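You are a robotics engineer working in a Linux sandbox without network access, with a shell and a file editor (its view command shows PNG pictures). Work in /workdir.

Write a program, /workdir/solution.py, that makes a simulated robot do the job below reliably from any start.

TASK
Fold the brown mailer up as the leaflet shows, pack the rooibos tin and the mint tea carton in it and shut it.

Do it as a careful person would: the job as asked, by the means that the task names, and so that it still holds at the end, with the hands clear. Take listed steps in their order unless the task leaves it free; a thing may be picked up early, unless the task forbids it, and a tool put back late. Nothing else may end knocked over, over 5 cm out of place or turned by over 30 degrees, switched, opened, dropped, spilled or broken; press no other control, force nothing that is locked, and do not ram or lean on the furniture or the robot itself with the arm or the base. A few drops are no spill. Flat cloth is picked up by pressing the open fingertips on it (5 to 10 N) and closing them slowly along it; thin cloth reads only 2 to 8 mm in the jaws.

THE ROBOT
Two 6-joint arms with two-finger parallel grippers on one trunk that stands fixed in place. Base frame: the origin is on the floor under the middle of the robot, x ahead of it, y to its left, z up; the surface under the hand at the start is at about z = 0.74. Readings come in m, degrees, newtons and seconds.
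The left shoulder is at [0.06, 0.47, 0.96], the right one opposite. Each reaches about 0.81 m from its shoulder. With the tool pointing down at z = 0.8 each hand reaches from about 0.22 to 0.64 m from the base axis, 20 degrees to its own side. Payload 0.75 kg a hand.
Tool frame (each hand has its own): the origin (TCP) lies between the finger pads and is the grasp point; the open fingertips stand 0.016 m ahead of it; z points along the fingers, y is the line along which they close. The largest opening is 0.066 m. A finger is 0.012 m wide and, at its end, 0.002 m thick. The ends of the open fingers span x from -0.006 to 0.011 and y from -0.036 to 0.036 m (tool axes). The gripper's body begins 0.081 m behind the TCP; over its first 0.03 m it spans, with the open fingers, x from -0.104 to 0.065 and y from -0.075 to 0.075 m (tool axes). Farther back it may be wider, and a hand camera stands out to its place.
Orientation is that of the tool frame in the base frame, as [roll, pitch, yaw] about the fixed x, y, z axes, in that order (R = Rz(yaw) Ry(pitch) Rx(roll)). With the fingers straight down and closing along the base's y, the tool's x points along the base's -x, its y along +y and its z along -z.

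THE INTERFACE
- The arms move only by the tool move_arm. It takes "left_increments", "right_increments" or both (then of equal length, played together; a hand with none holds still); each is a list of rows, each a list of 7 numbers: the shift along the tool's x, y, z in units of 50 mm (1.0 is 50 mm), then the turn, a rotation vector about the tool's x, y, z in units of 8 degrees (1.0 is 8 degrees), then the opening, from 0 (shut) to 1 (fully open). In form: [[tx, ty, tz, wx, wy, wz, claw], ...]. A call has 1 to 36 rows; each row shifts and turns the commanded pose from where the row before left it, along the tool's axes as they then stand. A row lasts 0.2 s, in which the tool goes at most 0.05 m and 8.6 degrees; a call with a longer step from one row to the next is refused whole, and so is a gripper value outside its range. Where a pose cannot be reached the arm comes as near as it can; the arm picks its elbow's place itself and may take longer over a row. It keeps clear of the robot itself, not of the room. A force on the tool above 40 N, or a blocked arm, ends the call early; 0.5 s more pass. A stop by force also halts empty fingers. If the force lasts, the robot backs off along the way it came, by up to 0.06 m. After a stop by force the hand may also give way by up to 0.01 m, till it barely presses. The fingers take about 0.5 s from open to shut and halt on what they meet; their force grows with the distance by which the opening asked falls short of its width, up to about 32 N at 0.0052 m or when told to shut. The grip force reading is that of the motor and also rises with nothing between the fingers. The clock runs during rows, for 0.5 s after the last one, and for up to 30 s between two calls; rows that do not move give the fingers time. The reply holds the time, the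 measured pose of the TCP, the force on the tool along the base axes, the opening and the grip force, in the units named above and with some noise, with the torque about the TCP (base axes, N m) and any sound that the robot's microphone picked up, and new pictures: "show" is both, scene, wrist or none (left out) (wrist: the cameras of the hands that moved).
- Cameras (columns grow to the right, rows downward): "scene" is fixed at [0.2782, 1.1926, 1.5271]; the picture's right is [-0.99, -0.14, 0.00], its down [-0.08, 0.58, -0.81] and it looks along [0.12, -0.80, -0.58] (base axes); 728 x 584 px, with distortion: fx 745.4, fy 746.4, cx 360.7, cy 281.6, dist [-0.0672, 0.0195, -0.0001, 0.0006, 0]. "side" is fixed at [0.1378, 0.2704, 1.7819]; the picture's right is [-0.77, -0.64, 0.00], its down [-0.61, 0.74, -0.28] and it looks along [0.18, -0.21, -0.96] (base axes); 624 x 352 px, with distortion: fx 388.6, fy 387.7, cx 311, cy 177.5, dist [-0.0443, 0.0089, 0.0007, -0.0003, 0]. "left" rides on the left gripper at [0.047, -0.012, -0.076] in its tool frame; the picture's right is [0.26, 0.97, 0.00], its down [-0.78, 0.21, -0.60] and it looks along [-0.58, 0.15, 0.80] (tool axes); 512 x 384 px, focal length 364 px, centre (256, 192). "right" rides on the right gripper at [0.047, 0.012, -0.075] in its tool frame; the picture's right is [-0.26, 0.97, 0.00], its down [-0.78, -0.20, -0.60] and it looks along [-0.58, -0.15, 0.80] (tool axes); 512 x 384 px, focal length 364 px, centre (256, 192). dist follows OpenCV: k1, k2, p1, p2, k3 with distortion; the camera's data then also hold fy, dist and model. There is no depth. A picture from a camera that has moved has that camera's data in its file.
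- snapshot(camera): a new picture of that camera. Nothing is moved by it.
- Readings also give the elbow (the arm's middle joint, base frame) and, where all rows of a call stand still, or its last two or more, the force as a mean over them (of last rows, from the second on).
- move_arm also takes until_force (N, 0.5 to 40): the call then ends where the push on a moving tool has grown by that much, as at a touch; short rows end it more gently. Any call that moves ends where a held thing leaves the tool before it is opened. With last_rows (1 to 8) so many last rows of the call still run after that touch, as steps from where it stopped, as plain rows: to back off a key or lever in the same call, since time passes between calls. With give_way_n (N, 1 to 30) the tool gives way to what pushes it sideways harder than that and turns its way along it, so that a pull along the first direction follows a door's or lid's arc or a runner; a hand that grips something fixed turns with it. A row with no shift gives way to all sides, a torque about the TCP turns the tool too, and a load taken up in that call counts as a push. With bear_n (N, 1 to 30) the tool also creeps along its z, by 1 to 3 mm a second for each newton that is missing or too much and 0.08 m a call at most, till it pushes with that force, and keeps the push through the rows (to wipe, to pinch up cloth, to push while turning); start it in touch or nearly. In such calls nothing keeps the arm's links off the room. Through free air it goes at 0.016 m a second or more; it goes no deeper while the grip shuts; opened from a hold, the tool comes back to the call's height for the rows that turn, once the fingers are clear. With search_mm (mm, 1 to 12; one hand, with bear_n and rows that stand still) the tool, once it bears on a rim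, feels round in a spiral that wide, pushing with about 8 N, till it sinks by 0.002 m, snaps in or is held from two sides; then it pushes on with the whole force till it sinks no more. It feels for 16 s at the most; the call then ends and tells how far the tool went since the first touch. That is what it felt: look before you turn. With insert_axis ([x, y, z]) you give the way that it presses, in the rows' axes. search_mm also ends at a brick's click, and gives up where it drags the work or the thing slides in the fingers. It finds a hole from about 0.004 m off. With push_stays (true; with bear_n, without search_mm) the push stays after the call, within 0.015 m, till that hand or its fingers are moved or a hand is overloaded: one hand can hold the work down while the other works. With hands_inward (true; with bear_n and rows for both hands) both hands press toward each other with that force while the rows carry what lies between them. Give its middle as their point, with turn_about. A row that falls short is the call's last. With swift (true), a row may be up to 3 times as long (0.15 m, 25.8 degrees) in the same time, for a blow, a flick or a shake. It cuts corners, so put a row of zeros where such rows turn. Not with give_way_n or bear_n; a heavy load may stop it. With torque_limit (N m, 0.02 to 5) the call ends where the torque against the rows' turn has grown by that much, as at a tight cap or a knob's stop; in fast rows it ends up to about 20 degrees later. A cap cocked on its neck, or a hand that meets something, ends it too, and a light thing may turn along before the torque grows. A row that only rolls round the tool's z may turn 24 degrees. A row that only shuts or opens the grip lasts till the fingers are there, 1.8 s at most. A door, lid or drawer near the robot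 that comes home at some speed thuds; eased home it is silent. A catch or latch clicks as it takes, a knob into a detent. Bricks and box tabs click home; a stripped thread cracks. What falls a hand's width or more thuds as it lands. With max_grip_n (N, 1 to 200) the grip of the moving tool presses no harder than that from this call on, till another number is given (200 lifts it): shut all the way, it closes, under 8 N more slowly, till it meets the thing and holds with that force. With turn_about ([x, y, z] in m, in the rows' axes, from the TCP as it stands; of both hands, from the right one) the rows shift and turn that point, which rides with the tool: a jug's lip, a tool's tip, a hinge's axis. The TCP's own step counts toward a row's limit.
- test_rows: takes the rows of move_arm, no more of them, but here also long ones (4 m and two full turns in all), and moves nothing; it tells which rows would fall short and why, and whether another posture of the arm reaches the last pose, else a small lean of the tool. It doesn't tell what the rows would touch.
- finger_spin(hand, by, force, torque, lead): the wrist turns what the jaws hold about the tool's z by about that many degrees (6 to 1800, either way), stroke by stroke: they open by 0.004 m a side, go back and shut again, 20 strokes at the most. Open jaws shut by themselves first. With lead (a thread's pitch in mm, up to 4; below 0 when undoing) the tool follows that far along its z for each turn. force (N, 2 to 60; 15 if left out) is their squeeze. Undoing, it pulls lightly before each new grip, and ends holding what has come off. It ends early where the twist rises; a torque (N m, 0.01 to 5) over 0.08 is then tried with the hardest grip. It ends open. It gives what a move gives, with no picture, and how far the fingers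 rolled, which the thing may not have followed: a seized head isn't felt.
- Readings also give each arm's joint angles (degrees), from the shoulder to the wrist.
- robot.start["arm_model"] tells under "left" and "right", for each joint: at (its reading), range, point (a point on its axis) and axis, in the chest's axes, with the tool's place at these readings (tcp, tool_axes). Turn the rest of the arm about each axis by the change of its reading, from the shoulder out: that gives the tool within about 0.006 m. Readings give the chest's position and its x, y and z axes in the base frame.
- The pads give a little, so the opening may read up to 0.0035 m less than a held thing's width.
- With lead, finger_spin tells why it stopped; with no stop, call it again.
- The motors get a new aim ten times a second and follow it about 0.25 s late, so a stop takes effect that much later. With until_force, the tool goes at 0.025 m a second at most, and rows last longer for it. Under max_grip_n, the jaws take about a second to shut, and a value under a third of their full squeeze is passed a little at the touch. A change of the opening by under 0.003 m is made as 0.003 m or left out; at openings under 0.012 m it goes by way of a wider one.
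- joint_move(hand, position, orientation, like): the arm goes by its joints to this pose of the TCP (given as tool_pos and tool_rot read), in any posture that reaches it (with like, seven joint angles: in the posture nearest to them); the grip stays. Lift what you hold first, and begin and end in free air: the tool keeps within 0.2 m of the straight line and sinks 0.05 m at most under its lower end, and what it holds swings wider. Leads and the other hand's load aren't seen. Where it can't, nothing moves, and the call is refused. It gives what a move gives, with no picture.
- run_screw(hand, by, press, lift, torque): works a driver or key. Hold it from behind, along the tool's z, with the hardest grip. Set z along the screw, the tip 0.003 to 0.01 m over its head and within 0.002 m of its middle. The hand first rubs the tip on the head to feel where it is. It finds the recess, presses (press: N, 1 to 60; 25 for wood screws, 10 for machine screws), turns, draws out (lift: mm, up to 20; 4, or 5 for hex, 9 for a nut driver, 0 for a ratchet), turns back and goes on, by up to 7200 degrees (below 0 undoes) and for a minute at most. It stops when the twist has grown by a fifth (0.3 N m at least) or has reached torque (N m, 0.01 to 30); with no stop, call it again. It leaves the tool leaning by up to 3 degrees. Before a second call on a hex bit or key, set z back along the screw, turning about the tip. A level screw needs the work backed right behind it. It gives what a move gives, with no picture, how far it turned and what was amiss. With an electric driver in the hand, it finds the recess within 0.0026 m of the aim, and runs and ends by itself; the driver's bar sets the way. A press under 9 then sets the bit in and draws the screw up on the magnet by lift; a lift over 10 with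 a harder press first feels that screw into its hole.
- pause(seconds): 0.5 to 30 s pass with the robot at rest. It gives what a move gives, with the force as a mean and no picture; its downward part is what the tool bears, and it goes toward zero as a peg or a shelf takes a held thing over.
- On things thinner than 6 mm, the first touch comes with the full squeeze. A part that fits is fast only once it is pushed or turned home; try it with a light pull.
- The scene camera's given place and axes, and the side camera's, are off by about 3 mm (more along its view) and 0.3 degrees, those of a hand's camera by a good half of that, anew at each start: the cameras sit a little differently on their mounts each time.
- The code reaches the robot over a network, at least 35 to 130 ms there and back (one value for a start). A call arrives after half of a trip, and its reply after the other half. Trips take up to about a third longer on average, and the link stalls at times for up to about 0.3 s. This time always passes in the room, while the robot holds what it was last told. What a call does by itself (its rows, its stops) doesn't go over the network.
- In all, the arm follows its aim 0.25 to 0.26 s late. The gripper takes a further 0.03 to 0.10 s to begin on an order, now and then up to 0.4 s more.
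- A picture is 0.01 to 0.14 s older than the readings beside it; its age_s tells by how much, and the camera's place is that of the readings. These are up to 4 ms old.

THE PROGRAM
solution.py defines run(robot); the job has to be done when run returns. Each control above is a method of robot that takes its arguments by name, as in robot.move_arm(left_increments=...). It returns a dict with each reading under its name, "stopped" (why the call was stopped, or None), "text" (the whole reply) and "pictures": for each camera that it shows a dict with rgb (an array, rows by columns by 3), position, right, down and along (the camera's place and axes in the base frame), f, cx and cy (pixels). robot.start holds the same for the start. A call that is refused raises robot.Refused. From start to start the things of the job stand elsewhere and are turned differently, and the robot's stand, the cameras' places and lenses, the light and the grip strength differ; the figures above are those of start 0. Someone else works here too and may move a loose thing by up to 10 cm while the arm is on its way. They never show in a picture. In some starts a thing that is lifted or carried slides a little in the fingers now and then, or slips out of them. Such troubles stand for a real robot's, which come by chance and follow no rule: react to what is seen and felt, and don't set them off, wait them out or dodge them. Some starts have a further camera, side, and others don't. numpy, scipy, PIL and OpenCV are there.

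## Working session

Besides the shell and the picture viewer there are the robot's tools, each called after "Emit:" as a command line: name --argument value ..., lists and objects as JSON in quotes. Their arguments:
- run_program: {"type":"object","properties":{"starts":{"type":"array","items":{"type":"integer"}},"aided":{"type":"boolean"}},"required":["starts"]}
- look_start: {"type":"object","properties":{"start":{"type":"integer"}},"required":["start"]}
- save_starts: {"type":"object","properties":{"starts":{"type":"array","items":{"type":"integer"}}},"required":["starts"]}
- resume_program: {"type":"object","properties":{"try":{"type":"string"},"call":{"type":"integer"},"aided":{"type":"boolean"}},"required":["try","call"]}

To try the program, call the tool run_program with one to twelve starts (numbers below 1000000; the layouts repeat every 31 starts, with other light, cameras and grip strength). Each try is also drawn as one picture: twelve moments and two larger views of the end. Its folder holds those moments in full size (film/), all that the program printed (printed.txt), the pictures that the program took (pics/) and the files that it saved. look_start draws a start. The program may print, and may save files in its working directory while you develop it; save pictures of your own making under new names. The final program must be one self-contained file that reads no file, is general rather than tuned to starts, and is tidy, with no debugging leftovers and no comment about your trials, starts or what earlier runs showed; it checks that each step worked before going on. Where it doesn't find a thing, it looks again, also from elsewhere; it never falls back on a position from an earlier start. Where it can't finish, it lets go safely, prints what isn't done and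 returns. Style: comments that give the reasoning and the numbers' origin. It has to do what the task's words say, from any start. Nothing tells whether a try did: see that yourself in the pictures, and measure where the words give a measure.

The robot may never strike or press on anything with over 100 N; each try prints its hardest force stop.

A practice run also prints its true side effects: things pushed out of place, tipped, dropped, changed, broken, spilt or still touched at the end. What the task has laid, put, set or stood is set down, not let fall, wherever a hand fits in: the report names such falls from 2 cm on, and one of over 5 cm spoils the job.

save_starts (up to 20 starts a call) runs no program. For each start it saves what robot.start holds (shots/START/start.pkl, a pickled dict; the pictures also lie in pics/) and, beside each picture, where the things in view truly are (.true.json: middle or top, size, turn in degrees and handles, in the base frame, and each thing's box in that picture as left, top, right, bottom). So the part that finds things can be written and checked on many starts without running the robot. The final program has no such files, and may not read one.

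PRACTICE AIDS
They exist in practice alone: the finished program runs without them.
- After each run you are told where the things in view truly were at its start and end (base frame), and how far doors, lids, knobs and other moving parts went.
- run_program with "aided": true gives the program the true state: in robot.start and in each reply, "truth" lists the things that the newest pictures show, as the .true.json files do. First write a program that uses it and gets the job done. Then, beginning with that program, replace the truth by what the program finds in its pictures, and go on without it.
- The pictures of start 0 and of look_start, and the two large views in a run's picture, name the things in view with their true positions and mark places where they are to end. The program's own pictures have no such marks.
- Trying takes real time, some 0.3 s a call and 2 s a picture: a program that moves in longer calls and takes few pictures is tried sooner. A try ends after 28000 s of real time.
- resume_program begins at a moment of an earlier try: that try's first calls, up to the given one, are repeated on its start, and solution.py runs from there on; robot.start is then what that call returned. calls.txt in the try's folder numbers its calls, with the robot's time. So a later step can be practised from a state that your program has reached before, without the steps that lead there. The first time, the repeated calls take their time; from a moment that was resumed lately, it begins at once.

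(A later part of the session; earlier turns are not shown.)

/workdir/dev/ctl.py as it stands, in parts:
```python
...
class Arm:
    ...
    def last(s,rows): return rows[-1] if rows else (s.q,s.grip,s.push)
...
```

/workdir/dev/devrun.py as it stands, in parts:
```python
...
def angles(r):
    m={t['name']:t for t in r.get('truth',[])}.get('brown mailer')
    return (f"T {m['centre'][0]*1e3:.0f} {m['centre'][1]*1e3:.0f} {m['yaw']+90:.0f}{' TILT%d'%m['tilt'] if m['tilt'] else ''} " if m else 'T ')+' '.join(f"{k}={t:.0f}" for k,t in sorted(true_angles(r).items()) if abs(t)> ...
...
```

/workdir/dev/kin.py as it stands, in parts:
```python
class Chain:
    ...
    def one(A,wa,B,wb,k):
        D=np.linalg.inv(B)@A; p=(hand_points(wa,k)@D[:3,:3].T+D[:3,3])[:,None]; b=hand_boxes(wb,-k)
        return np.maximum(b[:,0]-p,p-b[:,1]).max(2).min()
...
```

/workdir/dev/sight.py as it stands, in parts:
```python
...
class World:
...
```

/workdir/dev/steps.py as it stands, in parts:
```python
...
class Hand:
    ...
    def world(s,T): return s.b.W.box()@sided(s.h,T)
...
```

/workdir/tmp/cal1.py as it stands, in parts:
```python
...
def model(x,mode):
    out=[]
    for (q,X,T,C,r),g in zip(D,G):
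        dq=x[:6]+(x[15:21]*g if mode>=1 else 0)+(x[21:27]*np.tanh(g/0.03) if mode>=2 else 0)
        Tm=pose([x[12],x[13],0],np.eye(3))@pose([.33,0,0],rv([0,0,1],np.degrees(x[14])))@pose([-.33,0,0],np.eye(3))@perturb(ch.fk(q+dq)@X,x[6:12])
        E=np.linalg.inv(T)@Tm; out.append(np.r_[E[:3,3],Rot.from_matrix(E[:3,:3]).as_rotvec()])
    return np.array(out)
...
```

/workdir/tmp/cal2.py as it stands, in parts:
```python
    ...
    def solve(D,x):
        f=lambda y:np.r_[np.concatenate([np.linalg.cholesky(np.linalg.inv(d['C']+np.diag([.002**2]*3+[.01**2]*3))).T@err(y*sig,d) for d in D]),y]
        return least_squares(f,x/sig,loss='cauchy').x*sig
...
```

View /workdir/tmp/v.png

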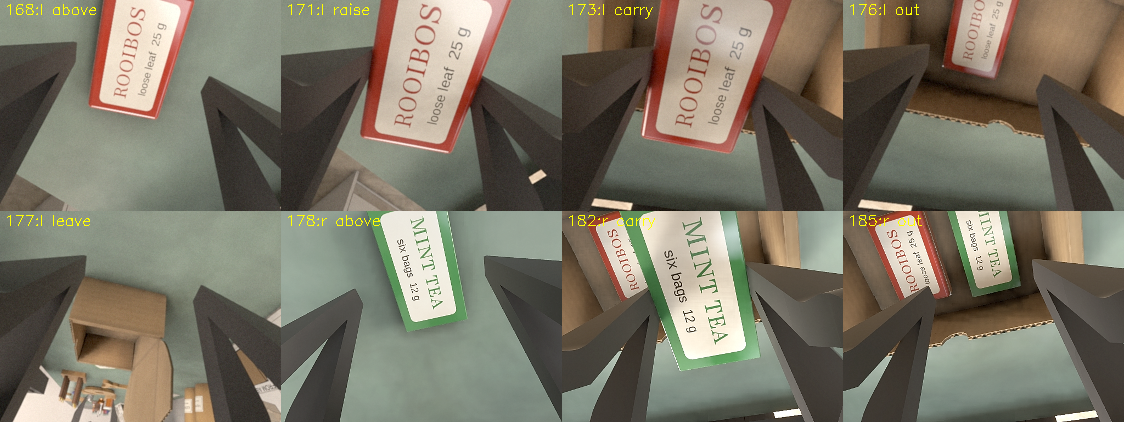

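```bash
mkdir -p /workdir/src && cd /workdir/src && cat > 1_geometry.py <<'E'
"""Folds a die-cut mailer, packs the rooibos tin and the mint tea carton in it, and shuts it.

The mailer is modelled as rigid panels on hinges. One filter fits its pose and hinge angles, and the
errors of the arms' readings, to the pictures. Every fold is a path given in the mailer's own frame;
it is followed by a look, and is repeated if the look shows that it has not held.

Lengths are in metres and angles in degrees, unless a name or a comment says otherwise.
"""
import cv2
import numpy as np
from scipy.ndimage import map_coordinates
from scipy.optimize import minimize
from scipy.spatial.transform import Rotation

SIDES = ('left', 'right')
X, Y, Z = np.eye(3)
NO_FORCE = np.zeros(3)
TABLE = 0.74


class Trouble(Exception):
    """A step has gone wrong; it may be tried again."""


class Unfinished(Exception):
    """A step has failed too often."""


# ---------------------------------------------------------------------------------------------------
# Poses (4 x 4 matrices)
# ---------------------------------------------------------------------------------------------------

def pose(p, R=np.eye(3)):
    T = np.eye(4)
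    T[:3, :3], T[:3, 3] = R, p
    return T


def inv(T):
    return pose(-T[:3, :3].T @ T[:3, 3], T[:3, :3].T)


def apply(T, points):
    return np.asarray(points, float) @ T[:3, :3].T + T[:3, 3]


def unit(v):
    return np.asarray(v, float) / np.linalg.norm(v)


def cs(angle):
    return np.cos(np.radians(angle)), np.sin(np.radians(angle))


def rodrigues(vector):
    return cv2.Rodrigues(np.asarray(vector, float))[0]


def turn(axis, angle):
    return rodrigues(unit(axis) * np.radians(angle))


def rotvec(R):
    return Rotation.from_matrix(R).as_rotvec()


def frame(z, x=None, y=None):
    """The rotation with this z axis whose x (or y) axis is nearest to the one given."""
    z = unit(z)
    x = unit(np.cross(y, z)) if x is None else unit(x - z * np.dot(x, z))
    return np.array([x, np.cross(z, x), z]).T


def tilt(azimuth, lean, yaw):
    """A hand with its fingers down, turned by yaw, then leant so that they point toward the azimuth.

    At yaw 0 the jaws close along y and the camera is on the -x side; at yaw 180 it is on the +x side.
    """
    c, s = cs(azimuth)
    return turn([s, -c, 0], lean) @ turn(Z, yaw) @ np.diag([-1.0, 1.0, -1.0])


def at(p, R, tool_point):
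    """The tool's pose with the orientation R that puts a point of the tool at p."""
    return pose(np.asarray(p, float) - R @ tool_point, R)


def on_table(x, y, yaw=0.0):
    return pose([x, y, TABLE], turn(Z, yaw))


def shifted(T, x=0.0, y=0.0, z=0.0):
    return pose(T[:3, 3] + [x, y, z], T[:3, :3])


def backed(T, distance):
    """The pose drawn back along the fingers."""
    return T @ pose([0, 0, -distance])


def nudged(T, twist):
    """The pose moved in its own frame by three shifts and a rotation vector."""
    return T @ pose(twist[:3], rodrigues(twist[3:]))


def between(A, B, t):
    return pose(A[:3, 3] * (1 - t) + B[:3, 3] * t, A[:3, :3] @ rodrigues(rotvec(A[:3, :3].T @ B[:3, :3]) * t))


def gap(A, B):
    """Distance and angle between two poses."""
    return np.linalg.norm(A[:3, 3] - B[:3, 3]), np.degrees(np.linalg.norm(rotvec(A[:3, :3].T @ B[:3, :3])))


def sign(side):
    return 1 if side == 'left' else -1


def sided(side, T):
    """A pose of the left hand, mirrored if it is meant for the right one."""
    M = np.diag([1.0, sign(side), 1.0, 1.0])
    return M @ T @ M


def blend(table, t):
    """Row t of a table, for any t between its first and last row."""
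    return [np.interp(t, np.arange(len(table)), column) for column in np.transpose(table)]


def quarters(first, last):
    """Quarter steps through a table, from just after the row first to the row last."""
    return np.arange(first, last, 0.25) + 0.25

E
cat > 2_arm.py <<'E'

# ---------------------------------------------------------------------------------------------------
# The arms and hands
# ---------------------------------------------------------------------------------------------------

OPEN = 0.066
# The fingers' ends are 16.4 mm ahead of the TCP and span x = -1.7 ... 7.8 mm (measured in the hand
# cameras' pictures). TIP is the middle between them.
TIP = np.array([0.003, 0, 0.0164])
TIP_HALF_WIDTH = 0.0048
# Boxes round the left hand's rail, wrist, bracket and camera, and round one shut finger (mm, tool axes).
BODY_BOXES = np.array([[(-35, -77, -112), (27, 77, -70)], [(-35, -25, -215), (25, 25, -112)],
                       [(-112, -22, -150), (-35, 22, -93)], [(27, -30, -97), (63, 8, -72)]]) / 1e3
FINGER_BOXES = np.array([[(-26, 5, -70), (24, 32, -40)], [(-18, 3, -40), (17, 22, -10)],
                         [(-10, 0, -10), (13, 12, 16)]]) / 1e3
BOX_EDGES = np.array([p for p in np.ndindex(4, 4, 4) if sum(v in (0, 3) for v in p) >= 2]) / 3
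BODY_POINTS = len(BODY_BOXES) * len(BOX_EDGES)
# The plate that carries the arms ends at this x, between these heights.
PLATE_X, PLATE_Z = 0.178, (0.783, 0.833)
# Torque that bends each joint by a radian, from the lag of the readings under known pushes.
STIFFNESS = np.degrees([2.8, 4.6, 4.0, 1.4, 0.9, 0.3])


def pad(finger, opening=OPEN):
    """The end of the inner face of the finger on the tool's +y (1) or -y (-1) side."""
    return TIP + finger * opening / 2 * Y


def hand_boxes(side, opening):
    finger = FINGER_BOXES + opening / 2 * Y
    return np.sort(np.concatenate([BODY_BOXES * [1, sign(side), 1], finger, finger * [1, -1, 1]]), 1)


def hand_points(side, opening):
    """Points on the edges of the hand's boxes; the first BODY_POINTS are not on the fingers."""
    boxes = hand_boxes(side, opening)
    return (boxes[:, None, 0] + BOX_EDGES * (boxes[:, 1] - boxes[:, 0])[:, None]).reshape(-1, 3)


def distance_to_hand(points, side, T, opening):
    p, boxes = apply(inv(T), points)[:, None], hand_boxes(side, opening)
    return np.maximum(boxes[:, 0] - p, p - boxes[:, 1]).max(2).min()


def distance_to_plate(points):
    return np.max([points[:, 0] - PLATE_X, points[:, 2] - PLATE_Z[1], PLATE_Z[0] - points[:, 2]], 0).min()


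class Chain:
    """An arm's kinematics. Joint angles are in radians."""
    JOINTS = [0, 1, 3, 4, 5, 6]  # the third of the seven listed joints never turns

    def __init__(self, model, chest):
        pick = lambda key: np.array(model[key], float)[self.JOINTS]
        self.home, self.limits, self.points = np.radians(pick('at')), np.radians(pick('range')), pick('point') + chest
        self.axes = np.array([unit(a) for a in pick('axis')])
        self.cross = np.array([np.cross(np.eye(3), a) for a in self.axes])
        U, _, V = np.linalg.svd(np.transpose(model['tool_axes']))
        self.tool = pose(np.add(model['tcp'], chest), U @ V)

    def place(self, q):
        """The tool's pose, and a point on each joint's axis and that axis."""
        d = (q - self.home)[:, None, None]
        turns = np.eye(3) + np.sin(d) * self.cross + (1 - np.cos(d)) * (self.cross @ self.cross)
        R, p, points, axes = np.eye(3), np.zeros(3), np.empty((6, 3)), np.empty((6, 3))
        for i in range(6):
            points[i], axes[i] = R @ self.points[i] + p, R @ self.axes[i]
            R = R @ turns[i]
            p = points[i] - R @ self.points[i]
        return pose(p, R) @ self.tool, points, axes

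    def fk(self, q):
        return self.place(q)[0]

    def jacobian(self, q):
        T, points, axes = self.place(q)
        return T, np.vstack([np.cross(axes, T[:3, 3] - points).T, axes.T])

    def ik(self, T, q):
        q = np.array(q, float)
        for _ in range(40):
            now, J = self.jacobian(q)
            error = np.r_[T[:3, 3] - now[:3, 3], rotvec(T[:3, :3] @ now[:3, :3].T)]
            if abs(error).max() < 1e-6:
                break
            step = J.T @ np.linalg.solve(J @ J.T + 1e-6 * np.eye(6), error)
            q += step * min(1, 0.4 / abs(step).max())
        return q

    def posture(self, T):
        """Joint angles for a pose, with the elbow up and the wrist bent down."""
        wrist = T[:3, 3] - 0.2 * T[:3, 2] - self.points[0]
        guesses = [np.array([-np.arctan2(wrist[1], wrist[0]), 0.5, 1.4, 0, 1.2, roll])
                   for roll in np.radians(np.arange(-180, 180, 60))]
        q = self.ik(T, min(guesses, key=lambda g: gap(self.fk(g), T)[1]))
        if q[4] < 0:
            q[3:] = q[3] + np.pi, -q[4], q[5] + np.pi
        return (q + np.pi) % (2 * np.pi) - np.pi

    def room(self, q):
        """Degrees left to the nearest joint limit."""
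        return np.degrees(np.minimum(q - self.limits[:, 0], self.limits[:, 1] - q).min())

    def lead(self, q, way):
        """How far each joint's aim must lead it when it turns up (way 1) or down (-1) against its friction.

        The figures are the lags read in slow free moves. The shoulder's grow with its load, which is
        taken as 0.85 kg at the elbow and 1.25 kg at the wrist.
        """
        points = self.place(q)[1]
        load = np.hypot(*(points[[2, 4]] - points[1])[:, :2].T) @ [0.85, 1.25] * 9.81 - 6.9
        up = np.array([0.17, 0.75 - 0.15 * load, 0.45, 0.15, 0.1, 0.15])
        down = np.array([-0.17, -1.58 - 0.25 * load, -0.48, -0.22, -0.38, -0.12])
        return np.radians((up + down) / 2 + way * (up - down) / 2)


def read_pose(reply, side):
    R = Rotation.from_euler('xyz', reply[side + '_tool_rot'], degrees=True).as_matrix()
    return pose(reply[side + '_tool_pos'], R)


class Arm:
    """Plans an arm's moves between true poses in the base frame.

    A plan is a list of steps of 0.2 s: (joint readings to reach, opening, force for the fingertips to
    exert). The readings differ from the true joint angles by offsets that the World estimates.
    """

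    def __init__(self, side, world, reply):
        self.side, self.world, self.chain = side, world, world.chain[side]
        self.read(reply)
        self.opening = self.width
        self.restart(reply)

    def read(self, reply):
        rough = np.radians(reply[self.side + '_joint angles'])[Chain.JOINTS]
        self.reading = self.chain.ik(read_pose(reply, self.side), rough)  # the pose is read more finely
        self.width = reply[self.side + '_gripper_width']
        self.moment = np.array(reply[self.side + '_moment'])

    def restart(self, reply):
        """Take the measured pose for the commanded one, as the robot does when it stops a move."""
        self.commanded = read_pose(reply, self.side)
        self.q, self.push, self.way = self.reading.copy(), NO_FORCE, np.zeros(6)

    @property
    def offsets(self):
        return self.world.x[World.OFFSETS[self.side]]

    def true_pose(self, q):
        return self.chain.fk(q + self.offsets)

    @property
    def now(self):
        return self.true_pose(self.reading)

    @property
    def aim(self):
        return self.true_pose(self.q)

    def end(self, plan):
        return plan[-1] if plan else (self.q, self.opening, self.push)

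    def reaching(self, T, true_q):
        q = true_q - self.offsets
        if gap(self.true_pose(q), T)[0] > 2e-4 or self.chain.room(q) < 2:
            raise Trouble(f'the {self.side} hand cannot reach {T[:3, 3].round(3)}')
        return q

    def line(self, targets, opening=None, push=None, step=0.025, spin=6, after=None):
        """Straight lines through the targets, by at most step and spin (and 5 N) at a time.

        push is one force, or one for each target.
        """
        plan = list(after or [])
        q, old_opening, F = self.end(plan)
        targets = targets if isinstance(targets, list) else [targets]
        A = self.true_pose(q)
        for B, G in zip(targets, np.broadcast_to(F if push is None else push, (len(targets), 3))):
            distance, angle = gap(A, B)
            n = max(1, int(np.ceil(max(distance / step, angle / spin, np.linalg.norm(G - F) / 5) - 1e-6)))
            for t in np.arange(1, n + 1) / n:
                T = between(A, B, t)
                q = self.reaching(T, self.chain.ik(T, q + self.offsets))
                plan.append((q, old_opening if opening is None else opening, F + (G - F) * t))
            A, F = B, G
        return plan

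    def swing(self, T, opening=None, after=None):
        """Even turns of the joints to a pose, slower at the end so that the arm does not overrun."""
        plan = list(after or [])
        start, old_opening, _ = self.end(plan)
        change = self.reaching(T, self.chain.posture(T)) - start
        path = [self.chain.fk(start + change * t) for t in np.linspace(0, 1, 9)]
        n = int(np.ceil(8 * max(max(d / 0.04, a / 7) for d, a in map(gap, path, path[1:]))))
        done = np.cumsum([0.5] + [1] * max(n - 1, 0) + [0.5, 0.2])
        return plan + [(start + change * t, old_opening if opening is None else opening, NO_FORCE)
                       for t in done / done[-1]]

    def stay(self, n=1, opening=None, after=None):
        plan = list(after or [])
        q, old_opening, F = self.end(plan)
        return plan + [(q, old_opening if opening is None else opening, F)] * n

    def commands(self, plan):
        """For each step, the poses to command (within a row's limits) and the opening.

        The joints are springs with friction, so the command leads the wanted pose by the friction's lag
        and by the deflection that gives the wanted force. That sets forces far better than they are read.
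        """
        out, A = [], self.commanded
        settled = (self.q if self.push.any() else self.reading).copy()
        least = np.radians(0.08)
        for q, opening, F in plan:
            T, J = self.chain.jacobian(q)
            bend, more = (J.T @ np.r_[f, np.cross(T[:3, :3] @ TIP, f)] / STIFFNESS for f in (F, F - self.push))
            moves = abs(q - settled) > least
            self.way = np.where(moves, np.sign(q - settled), np.where(abs(more) > least, np.sign(more), self.way))
            settled[moves] = q[moves]
            B = self.chain.fk(q + self.chain.lead(q, self.way) + bend)
            distance, angle = gap(A, B)
            n = int(np.ceil(max(distance / 0.049, angle / 7.9, 1e-9)))
            out.append([(between(A, B, (k + 1) / n), opening) for k in range(n)])
            A, self.q, self.opening, self.push = B, q, opening, F
        return out

    def row(self, T, opening):
        """The row of move_arm that takes the commanded pose to T."""
        D, self.commanded = inv(self.commanded) @ T, T
        claw = float(np.clip(opening / OPEN, 0, 1))
        return [*(D[:3, 3] / 0.05).tolist(), *(np.degrees(rotvec(D[:3, :3])) / 8).tolist(), claw]

E
cat > 3_card.py <<'E'

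# ---------------------------------------------------------------------------------------------------
# The mailer. Its frame has the origin under the middle of its floor, X toward the lid and Y to the left.
# ---------------------------------------------------------------------------------------------------

THICK = 0.0028
# Distances of the creases and free edges from the origin in the flat blank, measured in pictures of it.
WALL, FRONT_EDGE, LID, TUCK = 0.0565, 0.119, 0.1195, 0.2292       # along X
EAR, WING, WING_EDGE = 0.095, 0.087, 0.1413                       # along Y
OUTER, TOP, INNER, INNER_EDGE = 0.0983, 0.1614, 0.1681, 0.2286    # along Y


def make_panels():
    """For each panel: its parent, a point on its crease, the crease's axis, and its outline (mm)."""
    def arc(x, y, radius, first, last):
        return [(x + radius * c, y + radius * s) for c, s in map(cs, np.linspace(first, last, 5))]

    def whole(half):
        return half + [(x, -y) for x, y in half[::-1]]

    panels = {'base': (None, None, None, whole([(-56.5, 98.3), (56.5, 98.3)])),
              'front': ('base', -WALL * X, Y, whole(arc(-119, 0, 10, 0, 90) + [(-119, 95), (-56.5, 95)])),
              'back': ('base', WALL * X, -Y, whole([(56.5, 95), (119.5, 95)])),
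              'lid': ('back', LID * X, -Y, whole([(119.5, 88), (229.2, 88)])),
              'tuck': ('lid', TUCK * X, -Y, whole([(229.2, 83.3)] + arc(268, 65.3, 18, 90, 0)))}
    ear = [(59, 95), (59, 142.7), (63, 146.6), (101, 146.6), (115.6, 120.5), (117.5, 95)]
    wing = [(121.7, 88), (126, 101), (137.5, 115.7), (152.5, 130), (168.7, 141.3), (204.5, 141.3), (223, 88)]
    inner = [(53.1, 168.1), (51, 228.6), (40, 228.6), (38, 231.6), (21, 231.6), (19, 228.6)]
    for side in SIDES:
        for name, parent, crease, outline in (
                ('front ear', 'front', EAR, [(-x, y) for x, y in ear]),
                ('back ear', 'back', EAR, ear),
                ('wing', 'lid', WING, wing),
                ('outer', 'base', OUTER, [(-57.5, 98.3), (-57.5, 161.4), (57.5, 161.4), (57.5, 98.3)]),
                ('top', side + ' outer', TOP, [(-53.3, 161.4), (-53.1, 168.1), (53.1, 168.1), (53.3, 161.4)]),
                ('inner', side + ' top', INNER, [(-x, y) for x, y in inner] + inner[::-1])):
            k = sign(side)
            panels[f'{side} {name}'] = (parent, k * crease * Y, k * X, [(x, k * y) for x, y in outline])
    return panels


PANELS = make_panels()
HINGES = list(PANELS)[1:]
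OUTLINES = {name: np.c_[np.array(p[3]) / 1e3, np.zeros(len(p[3]))] for name, p in PANELS.items()}
# The four slots in the floor that take the inner walls' tabs (mm).
SLOTS = [[(x * 18, y * 89.5), (x * 41, y * 89.5), (x * 41, y * 93.5), (x * 18, y * 93.5)]
         for x in (1, -1) for y in (1, -1)]


def fold(radians):
    """Each panel's pose: it takes points of the flat blank (z = 0 in mid-card) to the mailer's frame."""
    poses = {'base': pose(THICK / 2 * Z)}
    for name, angle in zip(HINGES, radians):
        parent, point, axis, _ = PANELS[name]
        R = rodrigues(axis * angle)
        poses[name] = poses[parent] @ pose(point - R @ point, R)
    return poses


def panel(name, **angles):
    """The pose of one panel (the left one of a pair) when the named hinges stand at these angles."""
    poses = fold(np.radians([angles.get(hinge.replace('left ', ''), 0) for hinge in HINGES]))
    return poses.get(name, poses.get('left ' + name))


def make_edges():
    """Points 4 mm apart along the cut edges and creases: panel, hinge (-1: none), point, tangent, outward."""
    rows = []
    for k, (name, (parent, _, _, outline)) in enumerate(PANELS.items()):
        for hole, polygon in [(False, outline)] + [(True, slot) for slot in SLOTS if name == 'base']:
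            corners = np.array(polygon, float)
            sense = np.sign(cv2.contourArea(np.float32(corners), True)) * (-1 if hole else 1)
            for a, b in zip(corners, np.roll(corners, -1, 0)):
                length = np.linalg.norm(b - a)
                if length < 3.5:
                    continue
                along, n = (b - a) / length, max(1, int(length / 4))
                out = np.array([along[1], -along[0]]) * sense
                for p in a + (np.arange(n)[:, None] + 0.5) / n * (b - a):
                    beyond = [other for other in PANELS if other != name and cv2.pointPolygonTest(
                        np.float32(PANELS[other][3]), tuple(map(float, p + 0.7 * out)), False) >= 0]
                    if not beyond:
                        hinge = -1
                    elif parent == beyond[0] or PANELS[beyond[0]][0] == name:
                        hinge = HINGES.index(name if parent == beyond[0] else beyond[0])
                    else:
                        continue
                    rows.append((k, hinge, *p / 1e3, 0, *along, 0, *out, 0))
    return np.array(rows)


def lineage(name):
    return [] if name == 'base' else [name] + lineage(PANELS[name][0])


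def half_planes(outline):
    p = cv2.convexHull(np.float32(outline[:, :2]))[:, 0].astype(float)
    along = np.roll(p, -1, 0) - p
    normals = np.c_[along[:, 1], -along[:, 0]] / np.linalg.norm(along, axis=1)[:, None]
    return normals, (normals * p).sum(1)


EDGES = make_edges()
CARRIES = np.array([[hinge in lineage(name) for hinge in HINGES] for name in PANELS])
HALF_PLANES = {name: half_planes(outline) for name, outline in OUTLINES.items()}


def beyond_outline(name, points):
    """How far points in a panel's plane lie outside it (negative: inside)."""
    normals, offsets = HALF_PLANES[name]
    return (points[:, :2] @ normals.T - offsets).max(1)


def distance_to_card(poses, points):
    distances = []
    for name, T in poses.items():
        p = apply(inv(T), points)
        distances.append(np.hypot(np.maximum(beyond_outline(name, p), 0), p[:, 2]))
    return np.min(distances, 0)


def first_hit(poses, eye, points, own):
    """How far along the ray from the eye to each point (1: at the point) it first meets another panel."""
    first = np.full(len(points), np.inf)
    for k, (name, T) in enumerate(poses.items()):
        start = apply(inv(T), eye)
        ray = apply(inv(T), points) - start
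        t = (np.sign(start[2]) * THICK / 2 - start[2]) / np.where(abs(ray[:, 2]) < 1e-9, 1e-9, ray[:, 2])
        hit = (t > 0) & (t < first) & (own != k) & (beyond_outline(name, start + t[:, None] * ray) < 0.0005)
        first[hit] = t[hit]
    return first

E
```

```text
(no output)
```

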